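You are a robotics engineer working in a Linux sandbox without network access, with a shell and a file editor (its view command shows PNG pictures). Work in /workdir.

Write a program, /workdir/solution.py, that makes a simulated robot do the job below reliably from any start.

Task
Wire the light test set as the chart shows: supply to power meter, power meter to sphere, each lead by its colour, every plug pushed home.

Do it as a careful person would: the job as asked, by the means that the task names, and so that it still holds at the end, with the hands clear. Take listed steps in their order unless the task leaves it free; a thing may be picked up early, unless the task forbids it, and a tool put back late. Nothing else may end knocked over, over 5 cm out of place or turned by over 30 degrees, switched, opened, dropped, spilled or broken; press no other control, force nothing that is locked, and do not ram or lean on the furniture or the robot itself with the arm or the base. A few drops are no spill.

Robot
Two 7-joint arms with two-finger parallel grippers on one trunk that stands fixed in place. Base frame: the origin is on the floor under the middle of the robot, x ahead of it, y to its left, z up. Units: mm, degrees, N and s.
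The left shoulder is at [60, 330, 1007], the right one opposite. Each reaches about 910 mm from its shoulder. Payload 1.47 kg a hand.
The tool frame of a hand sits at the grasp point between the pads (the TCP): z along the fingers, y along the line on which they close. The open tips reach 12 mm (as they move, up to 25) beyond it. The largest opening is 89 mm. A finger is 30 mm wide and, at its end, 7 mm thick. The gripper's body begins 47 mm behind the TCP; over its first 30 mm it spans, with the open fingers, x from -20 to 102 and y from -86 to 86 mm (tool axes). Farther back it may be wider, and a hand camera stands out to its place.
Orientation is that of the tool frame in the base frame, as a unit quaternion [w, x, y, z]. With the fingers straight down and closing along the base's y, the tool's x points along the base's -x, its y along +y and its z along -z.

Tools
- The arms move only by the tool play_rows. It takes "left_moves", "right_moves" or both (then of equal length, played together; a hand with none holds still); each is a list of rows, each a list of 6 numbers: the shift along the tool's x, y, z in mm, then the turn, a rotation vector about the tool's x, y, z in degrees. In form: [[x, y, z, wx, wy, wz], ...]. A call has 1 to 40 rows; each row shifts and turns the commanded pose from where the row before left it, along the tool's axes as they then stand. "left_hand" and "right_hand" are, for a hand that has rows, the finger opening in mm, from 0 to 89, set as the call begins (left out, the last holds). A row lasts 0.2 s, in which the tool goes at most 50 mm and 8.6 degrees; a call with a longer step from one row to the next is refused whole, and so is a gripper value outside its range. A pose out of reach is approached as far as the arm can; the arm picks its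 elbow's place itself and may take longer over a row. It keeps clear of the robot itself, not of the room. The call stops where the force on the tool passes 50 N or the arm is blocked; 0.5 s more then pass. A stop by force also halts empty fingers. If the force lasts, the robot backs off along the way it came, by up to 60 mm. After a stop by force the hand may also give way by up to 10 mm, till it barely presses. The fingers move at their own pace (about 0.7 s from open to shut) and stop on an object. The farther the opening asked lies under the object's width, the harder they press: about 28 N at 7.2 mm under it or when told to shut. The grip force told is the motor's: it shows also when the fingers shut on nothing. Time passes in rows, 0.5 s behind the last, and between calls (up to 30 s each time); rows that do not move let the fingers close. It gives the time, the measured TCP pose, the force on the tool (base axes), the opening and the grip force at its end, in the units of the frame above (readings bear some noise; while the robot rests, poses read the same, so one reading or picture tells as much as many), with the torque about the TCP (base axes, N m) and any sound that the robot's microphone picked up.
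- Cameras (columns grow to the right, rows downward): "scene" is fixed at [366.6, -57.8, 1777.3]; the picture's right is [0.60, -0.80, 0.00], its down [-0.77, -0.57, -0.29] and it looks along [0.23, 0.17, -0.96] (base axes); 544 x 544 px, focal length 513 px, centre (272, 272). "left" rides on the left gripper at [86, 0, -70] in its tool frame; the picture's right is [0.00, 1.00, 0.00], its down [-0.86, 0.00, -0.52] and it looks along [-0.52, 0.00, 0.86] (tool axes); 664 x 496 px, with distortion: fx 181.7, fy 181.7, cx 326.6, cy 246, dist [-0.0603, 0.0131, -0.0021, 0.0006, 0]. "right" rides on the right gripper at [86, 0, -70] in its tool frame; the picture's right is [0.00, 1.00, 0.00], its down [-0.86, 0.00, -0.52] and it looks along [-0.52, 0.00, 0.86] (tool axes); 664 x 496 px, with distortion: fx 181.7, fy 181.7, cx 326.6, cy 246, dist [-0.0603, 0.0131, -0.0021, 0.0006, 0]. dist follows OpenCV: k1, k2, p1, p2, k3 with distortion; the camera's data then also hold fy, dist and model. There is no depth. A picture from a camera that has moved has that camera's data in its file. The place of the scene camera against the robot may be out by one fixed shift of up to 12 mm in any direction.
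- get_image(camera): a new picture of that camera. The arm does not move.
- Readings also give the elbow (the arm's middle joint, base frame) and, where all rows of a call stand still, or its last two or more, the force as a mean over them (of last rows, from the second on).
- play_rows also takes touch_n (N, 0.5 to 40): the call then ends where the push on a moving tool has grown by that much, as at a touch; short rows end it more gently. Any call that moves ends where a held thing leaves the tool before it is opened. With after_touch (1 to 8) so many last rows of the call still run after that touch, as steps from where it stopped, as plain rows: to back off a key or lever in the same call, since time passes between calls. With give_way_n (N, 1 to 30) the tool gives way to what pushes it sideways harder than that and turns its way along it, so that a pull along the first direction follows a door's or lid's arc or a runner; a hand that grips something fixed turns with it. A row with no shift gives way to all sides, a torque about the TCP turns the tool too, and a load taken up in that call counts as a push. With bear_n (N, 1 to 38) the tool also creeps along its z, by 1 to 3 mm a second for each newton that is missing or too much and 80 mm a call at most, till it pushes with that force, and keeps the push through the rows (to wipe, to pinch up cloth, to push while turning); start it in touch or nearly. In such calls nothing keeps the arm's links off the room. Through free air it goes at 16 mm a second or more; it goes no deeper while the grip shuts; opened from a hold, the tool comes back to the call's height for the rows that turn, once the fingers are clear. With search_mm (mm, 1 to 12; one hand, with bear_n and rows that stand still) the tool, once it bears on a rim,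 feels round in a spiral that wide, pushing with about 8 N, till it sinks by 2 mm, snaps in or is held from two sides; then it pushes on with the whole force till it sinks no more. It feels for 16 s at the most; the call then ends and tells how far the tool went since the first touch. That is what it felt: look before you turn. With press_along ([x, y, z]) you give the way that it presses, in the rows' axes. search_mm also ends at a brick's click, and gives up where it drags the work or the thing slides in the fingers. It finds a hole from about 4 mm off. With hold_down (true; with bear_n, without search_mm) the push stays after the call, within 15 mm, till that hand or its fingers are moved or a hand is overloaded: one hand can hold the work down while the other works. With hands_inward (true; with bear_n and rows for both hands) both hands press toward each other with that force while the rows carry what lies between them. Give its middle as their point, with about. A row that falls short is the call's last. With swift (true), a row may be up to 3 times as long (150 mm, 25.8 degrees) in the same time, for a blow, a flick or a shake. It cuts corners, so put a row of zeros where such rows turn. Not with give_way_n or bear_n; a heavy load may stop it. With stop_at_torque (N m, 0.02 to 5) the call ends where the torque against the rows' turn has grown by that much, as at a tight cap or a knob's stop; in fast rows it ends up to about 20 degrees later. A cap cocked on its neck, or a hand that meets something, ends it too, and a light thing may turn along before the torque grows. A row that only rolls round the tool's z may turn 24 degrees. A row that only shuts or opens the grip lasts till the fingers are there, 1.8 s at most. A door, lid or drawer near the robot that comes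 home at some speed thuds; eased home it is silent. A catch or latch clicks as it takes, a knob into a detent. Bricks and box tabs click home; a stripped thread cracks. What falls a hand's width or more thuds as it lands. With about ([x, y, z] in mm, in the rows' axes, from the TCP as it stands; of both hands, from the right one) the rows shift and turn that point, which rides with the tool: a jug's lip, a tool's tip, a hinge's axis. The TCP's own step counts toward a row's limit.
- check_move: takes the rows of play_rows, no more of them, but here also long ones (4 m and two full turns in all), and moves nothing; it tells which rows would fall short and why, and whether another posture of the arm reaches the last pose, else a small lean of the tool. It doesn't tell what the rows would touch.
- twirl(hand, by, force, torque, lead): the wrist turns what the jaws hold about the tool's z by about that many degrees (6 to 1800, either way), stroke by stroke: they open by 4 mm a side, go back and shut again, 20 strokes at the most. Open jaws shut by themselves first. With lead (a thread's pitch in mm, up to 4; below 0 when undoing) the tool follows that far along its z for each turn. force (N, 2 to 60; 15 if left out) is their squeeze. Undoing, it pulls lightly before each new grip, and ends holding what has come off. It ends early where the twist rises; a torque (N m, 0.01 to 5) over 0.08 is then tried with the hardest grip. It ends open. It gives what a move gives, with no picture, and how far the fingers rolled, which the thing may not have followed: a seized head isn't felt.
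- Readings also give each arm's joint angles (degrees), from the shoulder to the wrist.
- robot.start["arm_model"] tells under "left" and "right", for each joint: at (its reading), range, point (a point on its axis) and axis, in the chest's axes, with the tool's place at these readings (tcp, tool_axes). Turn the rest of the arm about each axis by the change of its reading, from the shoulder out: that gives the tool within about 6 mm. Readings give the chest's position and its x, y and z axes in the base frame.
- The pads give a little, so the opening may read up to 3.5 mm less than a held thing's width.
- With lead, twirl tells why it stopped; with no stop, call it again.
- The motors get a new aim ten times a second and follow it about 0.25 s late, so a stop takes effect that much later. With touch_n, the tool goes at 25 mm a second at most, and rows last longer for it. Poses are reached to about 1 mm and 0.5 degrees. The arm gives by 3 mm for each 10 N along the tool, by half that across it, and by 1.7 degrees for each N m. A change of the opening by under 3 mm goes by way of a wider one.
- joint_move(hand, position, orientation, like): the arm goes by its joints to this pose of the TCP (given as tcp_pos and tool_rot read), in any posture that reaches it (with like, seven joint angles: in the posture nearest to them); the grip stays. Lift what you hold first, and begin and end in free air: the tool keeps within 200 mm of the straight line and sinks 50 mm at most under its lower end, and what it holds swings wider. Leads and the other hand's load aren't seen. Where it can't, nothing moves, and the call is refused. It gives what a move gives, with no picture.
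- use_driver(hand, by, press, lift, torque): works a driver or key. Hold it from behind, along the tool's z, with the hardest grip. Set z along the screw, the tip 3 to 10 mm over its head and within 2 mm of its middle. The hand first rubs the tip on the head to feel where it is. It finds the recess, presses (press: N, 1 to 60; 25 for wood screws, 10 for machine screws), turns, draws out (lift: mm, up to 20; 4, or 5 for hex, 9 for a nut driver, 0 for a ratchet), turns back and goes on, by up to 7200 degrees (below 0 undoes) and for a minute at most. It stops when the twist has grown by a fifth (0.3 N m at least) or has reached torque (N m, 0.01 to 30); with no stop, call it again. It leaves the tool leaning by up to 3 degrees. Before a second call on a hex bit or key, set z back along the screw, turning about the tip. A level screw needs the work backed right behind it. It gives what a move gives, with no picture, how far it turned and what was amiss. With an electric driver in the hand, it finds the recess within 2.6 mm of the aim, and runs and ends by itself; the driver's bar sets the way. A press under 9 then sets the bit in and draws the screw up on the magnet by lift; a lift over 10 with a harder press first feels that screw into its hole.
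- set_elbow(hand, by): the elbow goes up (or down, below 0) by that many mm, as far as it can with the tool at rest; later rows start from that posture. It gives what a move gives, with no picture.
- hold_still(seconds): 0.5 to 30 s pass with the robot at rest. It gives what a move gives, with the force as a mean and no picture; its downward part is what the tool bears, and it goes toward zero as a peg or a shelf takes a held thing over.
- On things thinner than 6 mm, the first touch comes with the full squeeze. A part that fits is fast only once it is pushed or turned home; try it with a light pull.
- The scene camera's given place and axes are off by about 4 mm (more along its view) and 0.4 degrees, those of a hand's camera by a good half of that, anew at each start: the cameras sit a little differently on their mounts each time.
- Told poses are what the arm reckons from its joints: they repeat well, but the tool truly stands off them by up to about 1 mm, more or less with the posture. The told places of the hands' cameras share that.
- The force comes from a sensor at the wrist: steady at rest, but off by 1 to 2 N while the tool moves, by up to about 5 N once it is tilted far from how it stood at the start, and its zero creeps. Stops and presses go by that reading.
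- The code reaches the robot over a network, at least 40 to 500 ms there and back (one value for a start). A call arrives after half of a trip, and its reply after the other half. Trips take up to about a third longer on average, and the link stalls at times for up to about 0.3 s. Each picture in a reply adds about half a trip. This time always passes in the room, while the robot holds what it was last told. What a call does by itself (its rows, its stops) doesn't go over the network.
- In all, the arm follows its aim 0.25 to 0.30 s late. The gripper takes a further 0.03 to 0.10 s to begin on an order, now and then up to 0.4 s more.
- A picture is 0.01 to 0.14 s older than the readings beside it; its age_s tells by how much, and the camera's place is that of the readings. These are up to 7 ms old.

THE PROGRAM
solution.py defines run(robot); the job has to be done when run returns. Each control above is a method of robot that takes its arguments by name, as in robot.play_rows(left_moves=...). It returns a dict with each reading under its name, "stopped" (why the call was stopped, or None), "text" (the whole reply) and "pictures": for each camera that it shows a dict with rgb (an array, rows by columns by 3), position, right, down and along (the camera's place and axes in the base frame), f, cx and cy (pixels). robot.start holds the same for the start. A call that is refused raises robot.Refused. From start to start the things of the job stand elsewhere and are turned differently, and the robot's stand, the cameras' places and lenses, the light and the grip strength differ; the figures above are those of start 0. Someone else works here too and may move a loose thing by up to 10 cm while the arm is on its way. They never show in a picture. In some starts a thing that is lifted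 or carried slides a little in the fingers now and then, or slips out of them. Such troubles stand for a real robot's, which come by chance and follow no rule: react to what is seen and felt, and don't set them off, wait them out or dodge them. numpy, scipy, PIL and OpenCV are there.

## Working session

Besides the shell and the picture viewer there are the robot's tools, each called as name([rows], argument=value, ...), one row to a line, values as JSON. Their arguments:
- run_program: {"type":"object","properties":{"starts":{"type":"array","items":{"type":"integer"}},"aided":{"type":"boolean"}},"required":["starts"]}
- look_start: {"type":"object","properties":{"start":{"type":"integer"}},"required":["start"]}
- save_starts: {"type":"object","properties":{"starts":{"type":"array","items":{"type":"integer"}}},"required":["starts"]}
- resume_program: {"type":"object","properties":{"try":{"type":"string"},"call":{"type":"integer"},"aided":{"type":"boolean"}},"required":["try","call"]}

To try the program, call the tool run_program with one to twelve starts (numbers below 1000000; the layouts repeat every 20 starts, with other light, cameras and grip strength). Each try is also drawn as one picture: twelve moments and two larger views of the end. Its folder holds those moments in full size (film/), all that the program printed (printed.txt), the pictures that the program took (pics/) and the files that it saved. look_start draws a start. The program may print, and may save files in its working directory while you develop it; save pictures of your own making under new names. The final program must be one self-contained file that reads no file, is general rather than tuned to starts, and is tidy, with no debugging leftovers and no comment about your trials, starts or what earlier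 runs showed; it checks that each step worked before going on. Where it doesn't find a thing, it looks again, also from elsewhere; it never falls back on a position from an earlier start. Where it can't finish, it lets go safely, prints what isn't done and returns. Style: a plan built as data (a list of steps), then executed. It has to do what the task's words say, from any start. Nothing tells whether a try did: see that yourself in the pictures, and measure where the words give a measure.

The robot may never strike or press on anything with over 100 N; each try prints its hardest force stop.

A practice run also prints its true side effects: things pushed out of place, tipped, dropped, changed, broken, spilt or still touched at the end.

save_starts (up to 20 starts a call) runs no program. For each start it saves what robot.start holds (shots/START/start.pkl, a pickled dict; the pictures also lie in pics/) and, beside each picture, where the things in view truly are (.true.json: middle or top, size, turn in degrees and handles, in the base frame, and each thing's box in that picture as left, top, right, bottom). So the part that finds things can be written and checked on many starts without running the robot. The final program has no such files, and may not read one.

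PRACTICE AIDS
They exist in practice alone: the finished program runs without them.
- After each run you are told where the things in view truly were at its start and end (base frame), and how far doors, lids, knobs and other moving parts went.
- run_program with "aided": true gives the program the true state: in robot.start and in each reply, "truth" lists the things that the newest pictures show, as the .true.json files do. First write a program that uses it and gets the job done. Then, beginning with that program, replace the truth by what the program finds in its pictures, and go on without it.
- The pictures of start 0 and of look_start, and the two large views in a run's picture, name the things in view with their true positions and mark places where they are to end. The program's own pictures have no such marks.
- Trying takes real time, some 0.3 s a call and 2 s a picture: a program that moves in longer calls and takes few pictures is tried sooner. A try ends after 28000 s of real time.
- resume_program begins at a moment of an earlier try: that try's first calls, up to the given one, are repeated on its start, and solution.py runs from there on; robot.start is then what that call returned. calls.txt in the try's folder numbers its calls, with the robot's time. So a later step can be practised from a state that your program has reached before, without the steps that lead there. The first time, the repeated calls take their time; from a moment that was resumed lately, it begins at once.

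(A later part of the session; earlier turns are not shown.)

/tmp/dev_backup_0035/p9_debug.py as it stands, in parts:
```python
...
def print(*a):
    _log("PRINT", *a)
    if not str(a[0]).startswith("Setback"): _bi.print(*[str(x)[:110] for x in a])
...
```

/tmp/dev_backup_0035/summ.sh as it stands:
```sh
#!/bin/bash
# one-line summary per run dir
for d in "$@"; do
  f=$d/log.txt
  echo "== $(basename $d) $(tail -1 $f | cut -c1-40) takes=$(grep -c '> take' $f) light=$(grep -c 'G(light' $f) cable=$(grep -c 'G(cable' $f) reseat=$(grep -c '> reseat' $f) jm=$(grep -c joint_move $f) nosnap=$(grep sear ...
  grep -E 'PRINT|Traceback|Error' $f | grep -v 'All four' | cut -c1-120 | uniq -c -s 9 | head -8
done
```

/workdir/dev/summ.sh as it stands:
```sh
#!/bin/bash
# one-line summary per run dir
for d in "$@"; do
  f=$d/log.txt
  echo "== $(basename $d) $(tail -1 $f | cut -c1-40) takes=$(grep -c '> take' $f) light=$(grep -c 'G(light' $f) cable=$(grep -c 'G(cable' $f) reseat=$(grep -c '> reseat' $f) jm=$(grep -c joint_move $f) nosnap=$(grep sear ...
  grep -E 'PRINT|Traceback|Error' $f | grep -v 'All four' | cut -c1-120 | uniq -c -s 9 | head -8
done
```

run_program(starts=[60,61,62,63,64,65,66,67,68,69,70,71])

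```text
start 60: the program ran to its end; ended at 476 s after 213 calls; force stops 0; side effects: none; picture: runs/016_start60/film.png
truly, at the start (base frame, mm): red lead middle [397.0, 124.0, 739.0]; red plug middle [491.0, 205.0, 747.0], turned -73.0 degrees; red plug middle [519.0, 109.0, 747.0], turned -73.0 degrees; black lead middle [509.0, 59.0, 745.0]; black plug middle [600.0, 137.0, 747.0], turned -71.0 degrees; black plug middle [632.0, 42.0, 747.0], turned -71.0 degrees; yellow lead middle [502.0, -46.0, 742.0]; yellow plug middle [620.0, -8.0, 747.0], turned -96.0 degrees; yellow plug middle [610.0, -107.0, 747.0], turned -96.0 degrees; blue lead middle [445.0, -261.0, 742.0]; blue plug middle [554.0, -201.0, 747.0], turned -85.0 degrees; blue plug middle [563.0, -301.0, 747.0], turned -85.0 degrees
truly, at the end (base frame, mm): red lead middle [596.0, 189.0, 760.0]; red plug middle [702.0, 260.0, 780.0], turned -90.0 degrees; red plug middle [702.0, 95.0, 780.0], turned -90.0 degrees; black lead middle [595.0, 124.0, 760.0]; black plug middle [702.0, 200.0, 780.0], turned -90.0 degrees; black plug middle [702.0, 40.0, 780.0], turned -90.0 degrees; yellow lead middle [602.0, -148.0, 759.0]; yellow plug middle [702.0, -40.0, 780.0], turned -90.0 degrees; yellow plug middle [702.0, -260.0, 780.0], turned -91.0 degrees; blue lead middle [590.0, -144.0, 760.0]; blue plug middle [702.0, -95.0, 780.0], turned -90.0 degrees; blue plug middle [702.0, -200.0, 780.0], turned -91.0 degrees
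All four leads are wired as the chart shows.

start 61: the program ran to its end; ended at 479 s after 222 calls; force stops 0; side effects: none; picture: runs/016_start61/film.png
truly, at the start (base frame, mm): red lead middle [449.0, 257.0, 742.0]; red plug middle [572.0, 277.0, 747.0], turned -105.0 degrees; red plug middle [546.0, 180.0, 747.0], turned -105.0 degrees; black lead middle [429.0, -39.0, 743.0]; black plug middle [556.0, -39.0, 747.0], turned -112.0 degrees; black plug middle [513.0, -128.0, 747.0], turned -114.0 degrees; yellow lead middle [482.0, -97.0, 742.0]; yellow plug middle [605.0, -112.0, 747.0], turned -121.0 degrees; yellow plug middle [554.0, -198.0, 747.0], turned -121.0 degrees; blue lead middle [449.0, -289.0, 742.0]; blue plug middle [565.0, -243.0, 747.0], turned -92.0 degrees; blue plug middle [561.0, -343.0, 747.0], turned -92.0 degrees
truly, at the end (base frame, mm): red lead middle [544.0, 126.0, 760.0]; red plug middle [652.0, 210.0, 780.0], turned -90.0 degrees; red plug middle [652.0, 45.0, 780.0], turned -90.0 degrees; black lead middle [543.0, 72.0, 761.0]; black plug middle [652.0, 150.0, 780.0], turned -90.0 degrees; black plug middle [652.0, -10.0, 780.0], turned -91.0 degrees; yellow lead middle [551.0, -199.0, 760.0]; yellow plug middle [652.0, -90.0, 780.0], turned -90.0 degrees; yellow plug middle [652.0, -310.0, 780.0], turned -90.0 degrees; blue lead middle [541.0, -191.0, 759.0]; blue plug middle [652.0, -145.0, 780.0], turned -90.0 degrees; blue plug middle [652.0, -250.0, 780.0], turned -90.0 degrees
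All four leads are wired as the chart shows.

start 62: the program ran to its end; ended at 569 s after 301 calls; force stops 0; side effects: none; picture: runs/016_start62/film.png
truly, at the start (base frame, mm): red lead middle [420.0, 31.0, 742.0]; red plug middle [544.0, 39.0, 747.0], turned -110.0 degrees; red plug middle [508.0, -58.0, 747.0], turned -108.0 degrees; black lead middle [480.0, -58.0, 743.0]; black plug middle [600.0, -28.0, 747.0], turned -100.0 degrees; black plug middle [584.0, -127.0, 747.0], turned -100.0 degrees; yellow lead middle [481.0, -184.0, 742.0]; yellow plug middle [605.0, -185.0, 747.0], turned -114.0 degrees; yellow plug middle [564.0, -277.0, 747.0], turned -114.0 degrees; blue lead middle [457.0, -462.0, 742.0]; blue plug middle [544.0, -373.0, 747.0], turned -68.0 degrees; blue plug middle [581.0, -466.0, 747.0], turned -68.0 degrees
truly, at the end (base frame, mm): red lead middle [544.0, 30.0, 760.0]; red plug middle [652.0, 110.0, 780.0], turned -90.0 degrees; red plug middle [652.0, -55.0, 780.0], turned -91.0 degrees; black lead middle [544.0, -28.0, 761.0]; black plug middle [652.0, 50.0, 780.0], turned -90.0 degrees; black plug middle [652.0, -110.0, 780.0], turned -90.0 degrees; yellow lead middle [551.0, -300.0, 762.0]; yellow plug middle [652.0, -190.0, 780.0], turned -90.0 degrees; yellow plug middle [652.0, -410.0, 780.0], turned -90.0 degrees; blue lead middle [540.0, -299.0, 759.0]; blue plug middle [652.0, -245.0, 780.0], turned -90.0 degrees; blue plug middle [652.0, -350.0, 780.0], turned -90.0 degrees
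All four leads are wired as the chart shows.

start 63: the program ran to its end; ended at 601 s after 305 calls; force stops 0; side effects: none; picture: runs/016_start63/film.png
truly, at the start (base frame, mm): red lead middle [470.0, 212.0, 742.0]; red plug middle [592.0, 240.0, 747.0], turned -101.0 degrees; red plug middle [573.0, 142.0, 747.0], turned -101.0 degrees; black lead middle [425.0, 37.0, 742.0]; black plug middle [532.0, 100.0, 747.0], turned -83.0 degrees; black plug middle [544.0, 1.0, 747.0], turned -83.0 degrees; yellow lead middle [462.0, -188.0, 742.0]; yellow plug middle [566.0, -119.0, 747.0], turned -80.0 degrees; yellow plug middle [583.0, -218.0, 747.0], turned -80.0 degrees; blue lead middle [448.0, -341.0, 742.0]; blue plug middle [560.0, -286.0, 747.0], turned -88.0 degrees; blue plug middle [564.0, -386.0, 747.0], turned -88.0 degrees
truly, at the end (base frame, mm): red lead middle [544.0, 126.0, 761.0]; red plug middle [652.0, 210.0, 780.0], turned -90.0 degrees; red plug middle [652.0, 45.0, 780.0], turned -90.0 degrees; black lead middle [544.0, 75.0, 760.0]; black plug middle [652.0, 150.0, 780.0], turned -90.0 degrees; black plug middle [652.0, -10.0, 780.0], turned -90.0 degrees; yellow lead middle [551.0, -199.0, 761.0]; yellow plug middle [652.0, -90.0, 780.0], turned -90.0 degrees; yellow plug middle [652.0, -310.0, 780.0], turned -90.0 degrees; blue lead middle [541.0, -198.0, 758.0]; blue plug middle [652.0, -145.0, 780.0], turned -90.0 degrees; blue plug middle [652.0, -250.0, 780.0], turned -90.0 degrees
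All four leads are wired as the chart shows.

start 64: the program ran to its end; ended at 432 s after 214 calls; force stops 0; side effects: none; picture: runs/016_start64/film.png
truly, at the start (base frame, mm): red lead middle [541.0, 271.0, 742.0]; red plug middle [648.0, 335.0, 747.0], turned -83.0 degrees; red plug middle [660.0, 236.0, 747.0], turned -83.0 degrees; black lead middle [507.0, 25.0, 742.0]; black plug middle [599.0, 109.0, 747.0], turned -71.0 degrees; black plug middle [631.0, 15.0, 747.0], turned -71.0 degrees; yellow lead middle [532.0, -130.0, 742.0]; yellow plug middle [626.0, -48.0, 747.0], turned -72.0 degrees; yellow plug middle [656.0, -144.0, 747.0], turned -72.0 degrees; blue lead middle [458.0, -292.0, 742.0]; blue plug middle [551.0, -210.0, 747.0], turned -73.0 degrees; blue plug middle [581.0, -305.0, 747.0], turned -73.0 degrees
truly, at the end (base frame, mm): red lead middle [594.0, 175.0, 760.0]; red plug middle [702.0, 260.0, 780.0], turned -90.0 degrees; red plug middle [702.0, 95.0, 780.0], turned -90.0 degrees; black lead middle [593.0, 118.0, 760.0]; black plug middle [702.0, 200.0, 780.0], turned -90.0 degrees; black plug middle [702.0, 40.0, 780.0], turned -90.0 degrees; yellow lead middle [601.0, -150.0, 762.0]; yellow plug middle [702.0, -40.0, 780.0], turned -90.0 degrees; yellow plug middle [702.0, -260.0, 780.0], turned -90.0 degrees; blue lead middle [591.0, -151.0, 759.0]; blue plug middle [702.0, -95.0, 780.0], turned -90.0 degrees; blue plug middle [702.0, -200.0, 780.0], turned -90.0 degrees
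All four leads are wired as the chart shows.

start 65: the program ran to its end; ended at 552 s after 286 calls; force stops 0; side effects: none; picture: runs/016_start65/film.png
truly, at the start (base frame, mm): red lead middle [401.0, 114.0, 742.0]; red plug middle [511.0, 172.0, 747.0], turned -86.0 degrees; red plug middle [518.0, 72.0, 747.0], turned -86.0 degrees; black lead middle [364.0, -49.0, 743.0]; black plug middle [470.0, 15.0, 747.0], turned -82.0 degrees; black plug middle [483.0, -84.0, 747.0], turned -82.0 degrees; yellow lead middle [397.0, -115.0, 742.0]; yellow plug middle [520.0, -133.0, 747.0], turned -122.0 degrees; yellow plug middle [467.0, -218.0, 747.0], turned -122.0 degrees; blue lead middle [405.0, -377.0, 742.0]; blue plug middle [514.0, -316.0, 747.0], turned -85.0 degrees; blue plug middle [523.0, -416.0, 747.0], turned -85.0 degrees
truly, at the end (base frame, mm): red lead middle [494.0, 79.0, 760.0]; red plug middle [602.0, 160.0, 780.0], turned -90.0 degrees; red plug middle [602.0, -5.0, 780.0], turned -90.0 degrees; black lead middle [493.0, 22.0, 760.0]; black plug middle [602.0, 100.0, 780.0], turned -90.0 degrees; black plug middle [602.0, -60.0, 780.0], turned -91.0 degrees; yellow lead middle [502.0, -251.0, 759.0]; yellow plug middle [602.0, -140.0, 780.0], turned -89.0 degrees; yellow plug middle [602.0, -360.0, 780.0], turned -90.0 degrees; blue lead middle [491.0, -258.0, 760.0]; blue plug middle [602.0, -195.0, 780.0], turned -90.0 degrees; blue plug middle [602.0, -300.0, 780.0], turned -90.0 degrees
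All four leads are wired as the chart shows.

start 66: the program ran to its end; ended at 409 s after 213 calls; force stops 0; side effects: none; picture: runs/016_start66/film.png
truly, at the start (base frame, mm): red lead middle [478.0, 78.0, 744.0]; red plug middle [554.0, 175.0, 747.0], turned -60.0 degrees; red plug middle [603.0, 90.0, 747.0], turned -67.0 degrees; black lead middle [518.0, 8.0, 742.0]; black plug middle [642.0, 19.0, 747.0], turned -108.0 degrees; black plug middle [608.0, -78.0, 747.0], turned -110.0 degrees; yellow lead middle [517.0, -173.0, 742.0]; yellow plug middle [630.0, -121.0, 747.0], turned -89.0 degrees; yellow plug middle [631.0, -220.0, 747.0], turned -89.0 degrees; blue lead middle [534.0, -395.0, 742.0]; blue plug middle [624.0, -309.0, 747.0], turned -70.0 degrees; blue plug middle [658.0, -403.0, 747.0], turned -70.0 degrees
truly, at the end (base frame, mm): red lead middle [594.0, 77.0, 760.0]; red plug middle [702.0, 160.0, 780.0], turned -90.0 degrees; red plug middle [702.0, -5.0, 780.0], turned -90.0 degrees; black lead middle [594.0, 26.0, 760.0]; black plug middle [702.0, 100.0, 780.0], turned -90.0 degrees; black plug middle [702.0, -60.0, 780.0], turned -90.0 degrees; yellow lead middle [601.0, -249.0, 760.0]; yellow plug middle [702.0, -140.0, 780.0], turned -90.0 degrees; yellow plug middle [702.0, -360.0, 780.0], turned -90.0 degrees; blue lead middle [591.0, -243.0, 759.0]; blue plug middle [702.0, -195.0, 780.0], turned -90.0 degrees; blue plug middle [702.0, -300.0, 780.0], turned -90.0 degrees
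All four leads are wired as the chart shows.

start 67: the program ran to its end; ended at 493 s after 237 calls; force stops 0; side effects: none; picture: runs/016_start67/film.png
truly, at the start (base frame, mm): red lead middle [399.0, 157.0, 742.0]; red plug middle [521.0, 182.0, 747.0], turned -102.0 degrees; red plug middle [500.0, 85.0, 747.0], turned -102.0 degrees; black lead middle [490.0, -127.0, 743.0]; black plug middle [607.0, -84.0, 747.0], turned -93.0 degrees; black plug middle [601.0, -184.0, 747.0], turned -94.0 degrees; yellow lead middle [438.0, -190.0, 743.0]; yellow plug middle [552.0, -134.0, 747.0], turned -86.0 degrees; yellow plug middle [550.0, -235.0, 747.0], turned -87.0 degrees; blue lead middle [410.0, -283.0, 743.0]; blue plug middle [529.0, -305.0, 747.0], turned -124.0 degrees; blue plug middle [480.0, -389.0, 747.0], turned -124.0 degrees
truly, at the end (base frame, mm): red lead middle [544.0, 76.0, 760.0]; red plug middle [652.0, 160.0, 780.0], turned -90.0 degrees; red plug middle [652.0, -5.0, 780.0], turned -90.0 degrees; black lead middle [543.0, 21.0, 760.0]; black plug middle [652.0, 100.0, 780.0], turned -90.0 degrees; black plug middle [652.0, -60.0, 780.0], turned -91.0 degrees; yellow lead middle [551.0, -250.0, 759.0]; yellow plug middle [652.0, -140.0, 780.0], turned -90.0 degrees; yellow plug middle [652.0, -360.0, 780.0], turned -90.0 degrees; blue lead middle [540.0, -244.0, 760.0]; blue plug middle [652.0, -195.0, 780.0], turned -90.0 degrees; blue plug middle [652.0, -300.0, 780.0], turned -90.0 degrees
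All four leads are wired as the chart shows.

start 68: the program ran to its end; ended at 440 s after 211 calls; force stops 0; side effects: none; picture: runs/016_start68/film.png
truly, at the start (base frame, mm): red lead middle [436.0, 287.0, 742.0]; red plug middle [550.0, 329.0, 747.0], turned -91.0 degrees; red plug middle [548.0, 231.0, 747.0], turned -98.0 degrees; black lead middle [417.0, 174.0, 742.0]; black plug middle [542.0, 182.0, 747.0], turned -103.0 degrees; black plug middle [507.0, 89.0, 747.0], turned -111.0 degrees; yellow lead middle [413.0, -61.0, 743.0]; yellow plug middle [509.0, 20.0, 747.0], turned -75.0 degrees; yellow plug middle [536.0, -77.0, 747.0], turned -73.0 degrees; blue lead middle [383.0, -149.0, 743.0]; blue plug middle [518.0, -162.0, 747.0], turned -108.0 degrees; blue plug middle [454.0, -231.0, 747.0], turned -112.0 degrees
truly, at the end (base frame, mm): red lead middle [494.0, 227.0, 760.0]; red plug middle [602.0, 310.0, 780.0], turned -90.0 degrees; red plug middle [602.0, 145.0, 780.0], turned -90.0 degrees; black lead middle [494.0, 167.0, 760.0]; black plug middle [602.0, 250.0, 780.0], turned -89.0 degrees; black plug middle [602.0, 90.0, 780.0], turned -90.0 degrees; yellow lead middle [500.0, -99.0, 763.0]; yellow plug middle [602.0, 10.0, 780.0], turned -90.0 degrees; yellow plug middle [602.0, -210.0, 780.0], turned -91.0 degrees; blue lead middle [494.0, -107.0, 762.0]; blue plug middle [602.0, -45.0, 780.0], turned -90.0 degrees; blue plug middle [602.0, -150.0, 780.0], turned -90.0 degrees
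All four leads are wired as the chart shows.

start 69: the program ran to its end; ended at 435 s after 237 calls; force stops 0; side effects: none; picture: runs/016_start69/film.png
truly, at the start (base frame, mm): red lead middle [310.0, 292.0, 742.0]; red plug middle [415.0, 360.0, 747.0], turned -81.0 degrees; red plug middle [431.0, 262.0, 747.0], turned -81.0 degrees; black lead middle [393.0, 84.0, 742.0]; black plug middle [498.0, 150.0, 747.0], turned -82.0 degrees; black plug middle [513.0, 51.0, 747.0], turned -82.0 degrees; yellow lead middle [382.0, -71.0, 742.0]; yellow plug middle [479.0, 7.0, 747.0], turned -75.0 degrees; yellow plug middle [505.0, -90.0, 747.0], turned -75.0 degrees; blue lead middle [283.0, -91.0, 743.0]; blue plug middle [404.0, -59.0, 747.0], turned -96.0 degrees; blue plug middle [388.0, -154.0, 747.0], turned -98.0 degrees
truly, at the end (base frame, mm): red lead middle [444.0, 226.0, 760.0]; red plug middle [552.0, 310.0, 780.0], turned -90.0 degrees; red plug middle [552.0, 145.0, 780.0], turned -90.0 degrees; black lead middle [443.0, 171.0, 761.0]; black plug middle [552.0, 250.0, 780.0], turned -90.0 degrees; black plug middle [552.0, 90.0, 780.0], turned -90.0 degrees; yellow lead middle [451.0, -100.0, 762.0]; yellow plug middle [552.0, 10.0, 780.0], turned -90.0 degrees; yellow plug middle [552.0, -210.0, 780.0], turned -90.0 degrees; blue lead middle [441.0, -102.0, 759.0]; blue plug middle [552.0, -45.0, 780.0], turned -90.0 degrees; blue plug middle [552.0, -150.0, 780.0], turned -90.0 degrees
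All four leads are wired as the chart shows.

start 70: the program ran to its end; ended at 460 s after 232 calls; force stops 0; side effects: none; picture: runs/016_start70/film.png
truly, at the start (base frame, mm): red lead middle [434.0, 130.0, 742.0]; red plug middle [544.0, 189.0, 747.0], turned -86.0 degrees; red plug middle [551.0, 90.0, 747.0], turned -86.0 degrees; black lead middle [381.0, -51.0, 742.0]; black plug middle [493.0, 2.0, 747.0], turned -88.0 degrees; black plug middle [496.0, -98.0, 747.0], turned -88.0 degrees; yellow lead middle [420.0, -230.0, 743.0]; yellow plug middle [513.0, -153.0, 747.0], turned -71.0 degrees; yellow plug middle [546.0, -247.0, 747.0], turned -71.0 degrees; blue lead middle [317.0, -212.0, 741.0]; blue plug middle [441.0, -202.0, 747.0], turned -109.0 degrees; blue plug middle [409.0, -296.0, 747.0], turned -109.0 degrees
truly, at the end (base frame, mm): red lead middle [494.0, 79.0, 760.0]; red plug middle [602.0, 160.0, 780.0], turned -90.0 degrees; red plug middle [602.0, -5.0, 780.0], turned -90.0 degrees; black lead middle [493.0, 22.0, 760.0]; black plug middle [602.0, 100.0, 780.0], turned -90.0 degrees; black plug middle [602.0, -60.0, 780.0], turned -90.0 degrees; yellow lead middle [502.0, -246.0, 760.0]; yellow plug middle [602.0, -140.0, 780.0], turned -90.0 degrees; yellow plug middle [602.0, -360.0, 780.0], turned -90.0 degrees; blue lead middle [492.0, -262.0, 760.0]; blue plug middle [602.0, -195.0, 780.0], turned -90.0 degrees; blue plug middle [602.0, -300.0, 780.0], turned -90.0 degrees
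All four leads are wired as the chart shows.

start 71: the program ran to its end; ended at 423 s after 212 calls; force stops 0; side effects: none; picture: runs/016_start71/film.png
truly, at the start (base frame, mm): red lead middle [494.0, 279.0, 742.0]; red plug middle [612.0, 318.0, 747.0], turned -96.0 degrees; red plug middle [602.0, 219.0, 747.0], turned -96.0 degrees; black lead middle [534.0, 38.0, 742.0]; black plug middle [606.0, 139.0, 747.0], turned -59.0 degrees; black plug middle [657.0, 53.0, 747.0], turned -59.0 degrees; yellow lead middle [496.0, -89.0, 742.0]; yellow plug middle [615.0, -53.0, 747.0], turned -97.0 degrees; yellow plug middle [603.0, -152.0, 747.0], turned -97.0 degrees; blue lead middle [530.0, -248.0, 742.0]; blue plug middle [652.0, -224.0, 747.0], turned -103.0 degrees; blue plug middle [630.0, -321.0, 747.0], turned -103.0 degrees
truly, at the end (base frame, mm): red lead middle [594.0, 177.0, 760.0]; red plug middle [702.0, 260.0, 780.0], turned -89.0 degrees; red plug middle [702.0, 95.0, 780.0], turned -90.0 degrees; black lead middle [594.0, 117.0, 760.0]; black plug middle [702.0, 200.0, 780.0], turned -90.0 degrees; black plug middle [702.0, 40.0, 780.0], turned -90.0 degrees; yellow lead middle [601.0, -149.0, 760.0]; yellow plug middle [702.0, -40.0, 780.0], turned -90.0 degrees; yellow plug middle [702.0, -260.0, 780.0], turned -90.0 degrees; blue lead middle [591.0, -143.0, 759.0]; blue plug middle [702.0, -95.0, 780.0], turned -90.0 degrees; blue plug middle [702.0, -200.0, 780.0], turned -90.0 degrees
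All four leads are wired as the chart shows.
```

```bash
cd /workdir/dev && ./summ.sh ../runs/016_start*; grep -h "< find_slide" ../runs/016_start*/log.txt | awk '{print $NF}' | python -c "
import sys,numpy as np
v=[l.strip() for l in sys.stdin]; v=np.array([float(x) for x in v]); print(len(v), v.min(), v.max(), v.std())"; grep -h "< find_mount" ../runs/016_start*/log.txt | cut -c10- | tr '\n' ' '
```

```text
== 016_start60 [ 476.0] real seconds 635 takes=8 light=0 cable=0 reseat=0 jm=2 nosnap=0 falseshows=0
== 016_start61 [ 478.6] real seconds 642 takes=8 light=0 cable=0 reseat=0 jm=2 nosnap=0 falseshows=0
== 016_start62 [ 568.7] real seconds 765 takes=12 light=2 cable=1 reseat=0 jm=2 nosnap=0 falseshows=0
      1 [ 189.3] PRINT Setback: the fingers did not come down on the bench.
      1 [ 224.7] PRINT Setback: the fingers shut to 2.8 mm, which is not the width they went for.
== 016_start63 [ 601.2] real seconds 827 takes=12 light=1 cable=2 reseat=0 jm=2 nosnap=0 falseshows=0
      1 [ 329.2] PRINT Setback: the fingers did not come down on the bench.
      1 [ 360.3] PRINT Setback: a finger came down on something.
== 016_start64 [ 432.1] real seconds 589 takes=8 light=0 cable=0 reseat=0 jm=2 nosnap=0 falseshows=0
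== 016_start65 [ 552.0] real seconds 756 takes=11 light=1 cable=2 reseat=0 jm=2 nosnap=0 falseshows=0
== 016_start66 [ 409.2] real seconds 610 takes=8 light=0 cable=0 reseat=0 jm=2 nosnap=0 falseshows=0
== 016_start67 [ 492.6] real seconds 682 takes=9 light=0 cable=1 reseat=0 jm=2 nosnap=0 falseshows=0
== 016_start68 [ 439.6] real seconds 601 takes=8 light=0 cable=0 reseat=0 jm=2 nosnap=0 falseshows=0
== 016_start69 [ 434.9] real seconds 605 takes=9 light=0 cable=1 reseat=0 jm=2 nosnap=0 falseshows=0
== 016_start70 [ 459.6] real seconds 640 takes=9 light=0 cable=1 reseat=0 jm=2 nosnap=0 falseshows=0
== 016_start71 [ 422.5] real seconds 605 takes=8 light=0 cable=0 reseat=0 jm=2 nosnap=0 falseshows=0
96 -1.5000000000000195 2.249999999999969 0.5977058916384448
< find_mount_error [-0.4  0.6 -3.6] < find_mount_error [-1.3  1.2  0.1] < find_mount_error [-1.   0.1  0.8] < find_mount_error [ 0.7 -2.5  1. ] < find_mount_error [-2.8 -0.4  0.1] < find_mount_error [ 4.3 -0.8 -4.2] < find_mount_error [ 0.6 -1.8 -1.5] < find_mount_error [ 1.3 -0.2  0.5] < find_mount_error [ 0.7 -1.3 -1. ] < find_mount_error [-0.3  0.2  1.7] < find_mount_error [-0.2  0.9  5. ] < find_mount_error [-0.6 -0.1  1.1] < find_mount_error [-0.1 -1.8  3.3] < find_mount_error [-0.3 -0.5  2.8] < find_mount_error [ 3.1 -0.   0.9] < find_mount_error [ 2.8 -1.2 -2.6] < find_mount_error [ 0.2 -1.5  0.5] < find_mount_error [-3.5  0.5  4.9] < find_mount_error [-1.4 -0.6  3.5] < find_mount_error [-6.2 -1.3  7.6] < find_mount_error [-2.5 -2.8  6.5] < find_mount_error [ 0.1 -0.2  0.1] < find_mount_error [ 3.3  0.6 -3. ] < find_mount_error [-1.  -2.5  0. ] 
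```

run_program(starts=[72,73,74,75,76,77,78,79,45])

```text
start 72: the program ran to its end; ended at 498 s after 238 calls; force stops 0; side effects: none; picture: runs/017_start72/film.png
truly, at the start (base frame, mm): red lead middle [318.0, 297.0, 742.0]; red plug middle [419.0, 369.0, 747.0], turned -79.0 degrees; red plug middle [439.0, 271.0, 747.0], turned -79.0 degrees; black lead middle [374.0, 84.0, 742.0]; black plug middle [467.0, 166.0, 747.0], turned -72.0 degrees; black plug middle [497.0, 71.0, 747.0], turned -75.0 degrees; yellow lead middle [361.0, 8.0, 744.0]; yellow plug middle [484.0, 9.0, 747.0], turned -115.0 degrees; yellow plug middle [445.0, -84.0, 747.0], turned -115.0 degrees; blue lead middle [299.0, -171.0, 742.0]; blue plug middle [422.0, -152.0, 747.0], turned -105.0 degrees; blue plug middle [396.0, -249.0, 747.0], turned -105.0 degrees
truly, at the end (base frame, mm): red lead middle [444.0, 226.0, 760.0]; red plug middle [552.0, 310.0, 780.0], turned -90.0 degrees; red plug middle [552.0, 145.0, 780.0], turned -90.0 degrees; black lead middle [444.0, 168.0, 759.0]; black plug middle [552.0, 250.0, 780.0], turned -90.0 degrees; black plug middle [552.0, 90.0, 780.0], turned -90.0 degrees; yellow lead middle [452.0, -99.0, 759.0]; yellow plug middle [552.0, 10.0, 780.0], turned -90.0 degrees; yellow plug middle [552.0, -210.0, 780.0], turned -90.0 degrees; blue lead middle [441.0, -108.0, 760.0]; blue plug middle [552.0, -45.0, 780.0], turned -90.0 degrees; blue plug middle [552.0, -150.0, 780.0], turned -90.0 degrees
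All four leads are wired as the chart shows.

start 73: the program ran to its end; ended at 509 s after 276 calls; force stops 0; side effects: none; picture: runs/017_start73/film.png
truly, at the start (base frame, mm): red lead middle [464.0, 206.0, 742.0]; red plug middle [586.0, 233.0, 747.0], turned -102.0 degrees; red plug middle [566.0, 135.0, 747.0], turned -102.0 degrees; black lead middle [479.0, 11.0, 742.0]; black plug middle [596.0, 55.0, 747.0], turned -93.0 degrees; black plug middle [590.0, -45.0, 747.0], turned -93.0 degrees; yellow lead middle [442.0, -27.0, 743.0]; yellow plug middle [561.0, 6.0, 747.0], turned -98.0 degrees; yellow plug middle [548.0, -93.0, 747.0], turned -97.0 degrees; blue lead middle [488.0, -311.0, 742.0]; blue plug middle [595.0, -248.0, 747.0], turned -83.0 degrees; blue plug middle [607.0, -347.0, 747.0], turned -83.0 degrees
truly, at the end (base frame, mm): red lead middle [544.0, 127.0, 760.0]; red plug middle [652.0, 210.0, 780.0], turned -90.0 degrees; red plug middle [652.0, 45.0, 780.0], turned -90.0 degrees; black lead middle [545.0, 71.0, 759.0]; black plug middle [652.0, 150.0, 780.0], turned -89.0 degrees; black plug middle [652.0, -10.0, 780.0], turned -90.0 degrees; yellow lead middle [550.0, -199.0, 763.0]; yellow plug middle [652.0, -90.0, 780.0], turned -90.0 degrees; yellow plug middle [652.0, -310.0, 780.0], turned -91.0 degrees; blue lead middle [545.0, -210.0, 761.0]; blue plug middle [652.0, -145.0, 780.0], turned -90.0 degrees; blue plug middle [652.0, -250.0, 780.0], turned -90.0 degrees
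All four leads are wired as the chart shows.

start 74: the program ran to its end; ended at 480 s after 257 calls; force stops 0; side effects: none; picture: runs/017_start74/film.png
truly, at the start (base frame, mm): red lead middle [473.0, 96.0, 742.0]; red plug middle [561.0, 184.0, 747.0], turned -69.0 degrees; red plug middle [597.0, 90.0, 747.0], turned -69.0 degrees; black lead middle [423.0, -39.0, 742.0]; black plug middle [535.0, 14.0, 747.0], turned -88.0 degrees; black plug middle [538.0, -86.0, 747.0], turned -88.0 degrees; yellow lead middle [473.0, -250.0, 744.0]; yellow plug middle [543.0, -148.0, 747.0], turned -58.0 degrees; yellow plug middle [597.0, -233.0, 747.0], turned -58.0 degrees; blue lead middle [477.0, -330.0, 742.0]; blue plug middle [599.0, -353.0, 747.0], turned -125.0 degrees; blue plug middle [542.0, -436.0, 747.0], turned -125.0 degrees
truly, at the end (base frame, mm): red lead middle [544.0, 78.0, 760.0]; red plug middle [652.0, 160.0, 780.0], turned -90.0 degrees; red plug middle [652.0, -5.0, 780.0], turned -90.0 degrees; black lead middle [543.0, 22.0, 760.0]; black plug middle [652.0, 100.0, 780.0], turned -90.0 degrees; black plug middle [652.0, -60.0, 780.0], turned -91.0 degrees; yellow lead middle [552.0, -248.0, 759.0]; yellow plug middle [652.0, -140.0, 780.0], turned -90.0 degrees; yellow plug middle [652.0, -360.0, 780.0], turned -91.0 degrees; blue lead middle [541.0, -251.0, 759.0]; blue plug middle [652.0, -195.0, 780.0], turned -90.0 degrees; blue plug middle [652.0, -300.0, 780.0], turned -90.0 degrees
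All four leads are wired as the chart shows.

start 75: the program ran to its end; ended at 418 s after 218 calls; force stops 0; side effects: none; picture: runs/017_start75/film.png
truly, at the start (base frame, mm): red lead middle [394.0, 224.0, 742.0]; red plug middle [501.0, 289.0, 747.0], turned -83.0 degrees; red plug middle [513.0, 189.0, 747.0], turned -83.0 degrees; black lead middle [416.0, 85.0, 742.0]; black plug middle [538.0, 63.0, 747.0], turned -124.0 degrees; black plug middle [483.0, -20.0, 747.0], turned -124.0 degrees; yellow lead middle [444.0, -119.0, 742.0]; yellow plug middle [567.0, -96.0, 747.0], turned -104.0 degrees; yellow plug middle [543.0, -194.0, 747.0], turned -104.0 degrees; blue lead middle [405.0, -347.0, 742.0]; blue plug middle [496.0, -262.0, 747.0], turned -71.0 degrees; blue plug middle [529.0, -357.0, 747.0], turned -71.0 degrees
truly, at the end (base frame, mm): red lead middle [494.0, 126.0, 760.0]; red plug middle [602.0, 210.0, 780.0], turned -90.0 degrees; red plug middle [602.0, 45.0, 780.0], turned -90.0 degrees; black lead middle [494.0, 68.0, 760.0]; black plug middle [602.0, 150.0, 780.0], turned -90.0 degrees; black plug middle [602.0, -10.0, 780.0], turned -90.0 degrees; yellow lead middle [501.0, -200.0, 761.0]; yellow plug middle [602.0, -90.0, 780.0], turned -90.0 degrees; yellow plug middle [602.0, -310.0, 780.0], turned -90.0 degrees; blue lead middle [490.0, -199.0, 759.0]; blue plug middle [602.0, -145.0, 780.0], turned -90.0 degrees; blue plug middle [602.0, -250.0, 780.0], turned -90.0 degrees
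All four leads are wired as the chart shows.

start 76: the program ran to its end; ended at 466 s after 244 calls; force stops 0; side effects: none; picture: runs/017_start76/film.png
truly, at the start (base frame, mm): red lead middle [488.0, 290.0, 742.0]; red plug middle [603.0, 334.0, 747.0], turned -92.0 degrees; red plug middle [599.0, 262.0, 747.0], turned -76.0 degrees; black lead middle [536.0, 180.0, 742.0]; black plug middle [661.0, 182.0, 747.0], turned -113.0 degrees; black plug middle [621.0, 91.0, 747.0], turned -113.0 degrees; yellow lead middle [480.0, 45.0, 742.0]; yellow plug middle [603.0, 28.0, 747.0], turned -122.0 degrees; yellow plug middle [550.0, -57.0, 747.0], turned -122.0 degrees; blue lead middle [490.0, -248.0, 742.0]; blue plug middle [587.0, -171.0, 747.0], turned -75.0 degrees; blue plug middle [613.0, -268.0, 747.0], turned -75.0 degrees
truly, at the end (base frame, mm): red lead middle [594.0, 229.0, 760.0]; red plug middle [702.0, 310.0, 780.0], turned -90.0 degrees; red plug middle [702.0, 145.0, 780.0], turned -90.0 degrees; black lead middle [593.0, 167.0, 760.0]; black plug middle [702.0, 250.0, 780.0], turned -90.0 degrees; black plug middle [702.0, 90.0, 780.0], turned -90.0 degrees; yellow lead middle [602.0, -101.0, 760.0]; yellow plug middle [702.0, 10.0, 780.0], turned -90.0 degrees; yellow plug middle [702.0, -210.0, 780.0], turned -91.0 degrees; blue lead middle [593.0, -114.0, 759.0]; blue plug middle [702.0, -45.0, 780.0], turned -90.0 degrees; blue plug middle [702.0, -150.0, 780.0], turned -90.0 degrees
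All four leads are wired as the chart shows.

start 77: the program ran to its end; ended at 443 s after 218 calls; force stops 0; side effects: none; picture: runs/017_start77/film.png
truly, at the start (base frame, mm): red lead middle [369.0, 192.0, 742.0]; red plug middle [487.0, 227.0, 747.0], turned -98.0 degrees; red plug middle [476.0, 127.0, 747.0], turned -98.0 degrees; black lead middle [471.0, 109.0, 742.0]; black plug middle [595.0, 97.0, 747.0], turned -119.0 degrees; black plug middle [546.0, 10.0, 747.0], turned -119.0 degrees; yellow lead middle [434.0, -143.0, 743.0]; yellow plug middle [554.0, -111.0, 747.0], turned -99.0 degrees; yellow plug middle [538.0, -210.0, 747.0], turned -98.0 degrees; blue lead middle [421.0, -240.0, 743.0]; blue plug middle [543.0, -255.0, 747.0], turned -124.0 degrees; blue plug middle [493.0, -344.0, 747.0], turned -121.0 degrees
truly, at the end (base frame, mm): red lead middle [544.0, 128.0, 760.0]; red plug middle [652.0, 210.0, 780.0], turned -90.0 degrees; red plug middle [652.0, 45.0, 780.0], turned -90.0 degrees; black lead middle [544.0, 67.0, 760.0]; black plug middle [652.0, 150.0, 780.0], turned -90.0 degrees; black plug middle [652.0, -10.0, 780.0], turned -90.0 degrees; yellow lead middle [550.0, -199.0, 763.0]; yellow plug middle [652.0, -90.0, 780.0], turned -90.0 degrees; yellow plug middle [652.0, -310.0, 780.0], turned -90.0 degrees; blue lead middle [545.0, -209.0, 762.0]; blue plug middle [652.0, -145.0, 780.0], turned -90.0 degrees; blue plug middle [652.0, -250.0, 780.0], turned -90.0 degrees
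All four leads are wired as the chart shows.

start 78: the program ran to its end; ended at 579 s after 313 calls; force stops 0; side effects: none; picture: runs/017_start78/film.png
truly, at the start (base frame, mm): red lead middle [506.0, 162.0, 742.0]; red plug middle [620.0, 213.0, 747.0], turned -90.0 degrees; red plug middle [620.0, 113.0, 747.0], turned -90.0 degrees; black lead middle [447.0, 62.0, 744.0]; black plug middle [572.0, 57.0, 747.0], turned -116.0 degrees; black plug middle [525.0, -35.0, 747.0], turned -117.0 degrees; yellow lead middle [483.0, -47.0, 742.0]; yellow plug middle [605.0, -56.0, 747.0], turned -119.0 degrees; yellow plug middle [560.0, -145.0, 747.0], turned -119.0 degrees; blue lead middle [398.0, -273.0, 742.0]; blue plug middle [522.0, -272.0, 747.0], turned -114.0 degrees; blue plug middle [482.0, -364.0, 747.0], turned -114.0 degrees
truly, at the end (base frame, mm): red lead middle [544.0, 78.0, 760.0]; red plug middle [652.0, 160.0, 780.0], turned -90.0 degrees; red plug middle [652.0, -5.0, 780.0], turned -90.0 degrees; black lead middle [544.0, 18.0, 757.0]; black plug middle [652.0, 100.0, 780.0], turned -90.0 degrees; black plug middle [652.0, -60.0, 780.0], turned -90.0 degrees; yellow lead middle [552.0, -250.0, 759.0]; yellow plug middle [652.0, -140.0, 780.0], turned -90.0 degrees; yellow plug middle [652.0, -360.0, 780.0], turned -90.0 degrees; blue lead middle [540.0, -244.0, 760.0]; blue plug middle [652.0, -195.0, 780.0], turned -90.0 degrees; blue plug middle [652.0, -300.0, 780.0], turned -90.0 degrees
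All four leads are wired as the chart shows.

start 79: the program ran to its end; ended at 527 s after 255 calls; force stops 0; side effects: none; picture: runs/017_start79/film.png
truly, at the start (base frame, mm): red lead middle [321.0, 150.0, 742.0]; red plug middle [403.0, 244.0, 747.0], turned -64.0 degrees; red plug middle [445.0, 153.0, 747.0], turned -66.0 degrees; black lead middle [419.0, 145.0, 743.0]; black plug middle [543.0, 165.0, 747.0], turned -103.0 degrees; black plug middle [517.0, 69.0, 747.0], turned -106.0 degrees; yellow lead middle [383.0, -43.0, 742.0]; yellow plug middle [496.0, 7.0, 747.0], turned -90.0 degrees; yellow plug middle [496.0, -93.0, 747.0], turned -90.0 degrees; blue lead middle [392.0, -272.0, 742.0]; blue plug middle [483.0, -187.0, 747.0], turned -71.0 degrees; blue plug middle [515.0, -281.0, 747.0], turned -71.0 degrees
truly, at the end (base frame, mm): red lead middle [494.0, 226.0, 760.0]; red plug middle [602.0, 310.0, 780.0], turned -90.0 degrees; red plug middle [602.0, 145.0, 780.0], turned -90.0 degrees; black lead middle [494.0, 169.0, 760.0]; black plug middle [602.0, 250.0, 780.0], turned -90.0 degrees; black plug middle [602.0, 90.0, 780.0], turned -90.0 degrees; yellow lead middle [501.0, -99.0, 762.0]; yellow plug middle [602.0, 10.0, 780.0], turned -90.0 degrees; yellow plug middle [602.0, -210.0, 780.0], turned -91.0 degrees; blue lead middle [491.0, -101.0, 759.0]; blue plug middle [602.0, -45.0, 780.0], turned -90.0 degrees; blue plug middle [602.0, -150.0, 780.0], turned -90.0 degrees
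All four leads are wired as the chart shows.

start 45: the program ran to its end; ended at 524 s after 289 calls; force stops 0; side effects: none; picture: runs/017_start45/film.png
truly, at the start (base frame, mm): red lead middle [401.0, 114.0, 742.0]; red plug middle [511.0, 172.0, 747.0], turned -86.0 degrees; red plug middle [518.0, 72.0, 747.0], turned -86.0 degrees; black lead middle [364.0, -49.0, 743.0]; black plug middle [470.0, 15.0, 747.0], turned -82.0 degrees; black plug middle [483.0, -84.0, 747.0], turned -82.0 degrees; yellow lead middle [397.0, -115.0, 742.0]; yellow plug middle [520.0, -133.0, 747.0], turned -122.0 degrees; yellow plug middle [467.0, -218.0, 747.0], turned -122.0 degrees; blue lead middle [405.0, -377.0, 742.0]; blue plug middle [514.0, -316.0, 747.0], turned -85.0 degrees; blue plug middle [523.0, -416.0, 747.0], turned -85.0 degrees
truly, at the end (base frame, mm): red lead middle [494.0, 79.0, 760.0]; red plug middle [602.0, 160.0, 780.0], turned -90.0 degrees; red plug middle [602.0, -5.0, 780.0], turned -90.0 degrees; black lead middle [493.0, 21.0, 760.0]; black plug middle [602.0, 100.0, 780.0], turned -90.0 degrees; black plug middle [602.0, -60.0, 780.0], turned -90.0 degrees; yellow lead middle [502.0, -251.0, 759.0]; yellow plug middle [602.0, -140.0, 780.0], turned -90.0 degrees; yellow plug middle [602.0, -360.0, 780.0], turned -90.0 degrees; blue lead middle [491.0, -258.0, 760.0]; blue plug middle [602.0, -195.0, 780.0], turned -90.0 degrees; blue plug middle [602.0, -300.0, 780.0], turned -90.0 degrees
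All four leads are wired as the chart shows.
```

```bash
cd /workdir/dev && ./summ.sh ../runs/017_start*; ls ../runs/017_start78 ../runs/017_start78/film | head -40
```

```text
== 017_start45 [ 523.7] real seconds 724 takes=11 light=1 cable=2 reseat=0 jm=2 nosnap=0 falseshows=0
== 017_start72 [ 497.6] real seconds 634 takes=9 light=0 cable=1 reseat=0 jm=2 nosnap=0 falseshows=0
== 017_start73 [ 508.7] real seconds 668 takes=11 light=1 cable=1 reseat=0 jm=2 nosnap=0 falseshows=0
      1 [ 137.8] PRINT Setback: the fingers did not come down on the bench.
      1 [ 169.5] PRINT Setback: the fingers shut to 2.9 mm, which is not the width they went for.
== 017_start74 [ 479.8] real seconds 627 takes=10 light=0 cable=2 reseat=0 jm=2 nosnap=0 falseshows=0
== 017_start75 [ 417.9] real seconds 558 takes=8 light=0 cable=0 reseat=0 jm=2 nosnap=0 falseshows=0
== 017_start76 [ 465.7] real seconds 650 takes=9 light=1 cable=0 reseat=0 jm=2 nosnap=0 falseshows=0
== 017_start77 [ 442.6] real seconds 585 takes=8 light=0 cable=0 reseat=0 jm=2 nosnap=2 falseshows=0
== 017_start78 [ 579.2] real seconds 741 takes=12 light=1 cable=2 reseat=0 jm=4 nosnap=0 falseshows=0
      1 [ 313.9] PRINT Setback: the fingers did not come down on the bench.
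      1 [ 346.5] PRINT Setback: the fingers shut to 0.0 mm, which is not the width they went for.
== 017_start79 [ 527.0] real seconds 666 takes=10 light=0 cable=1 reseat=0 jm=2 nosnap=0 falseshows=0
      1 [ 153.9] PRINT Setback: the fingers did not come down on the bench.
../runs/017_start78:
calls.txt
data.pkl
film
film.png
log.txt
pics
printed.txt
solution.py

../runs/017_start78/film:
00_0s.png
01_28s.png
02_50s.png
03_84s.png
04_122s.png
05_158s.png
06_200s.png
07_252s.png
08_320s.png
09_398s.png
10_493s.png
11_579s.png
```

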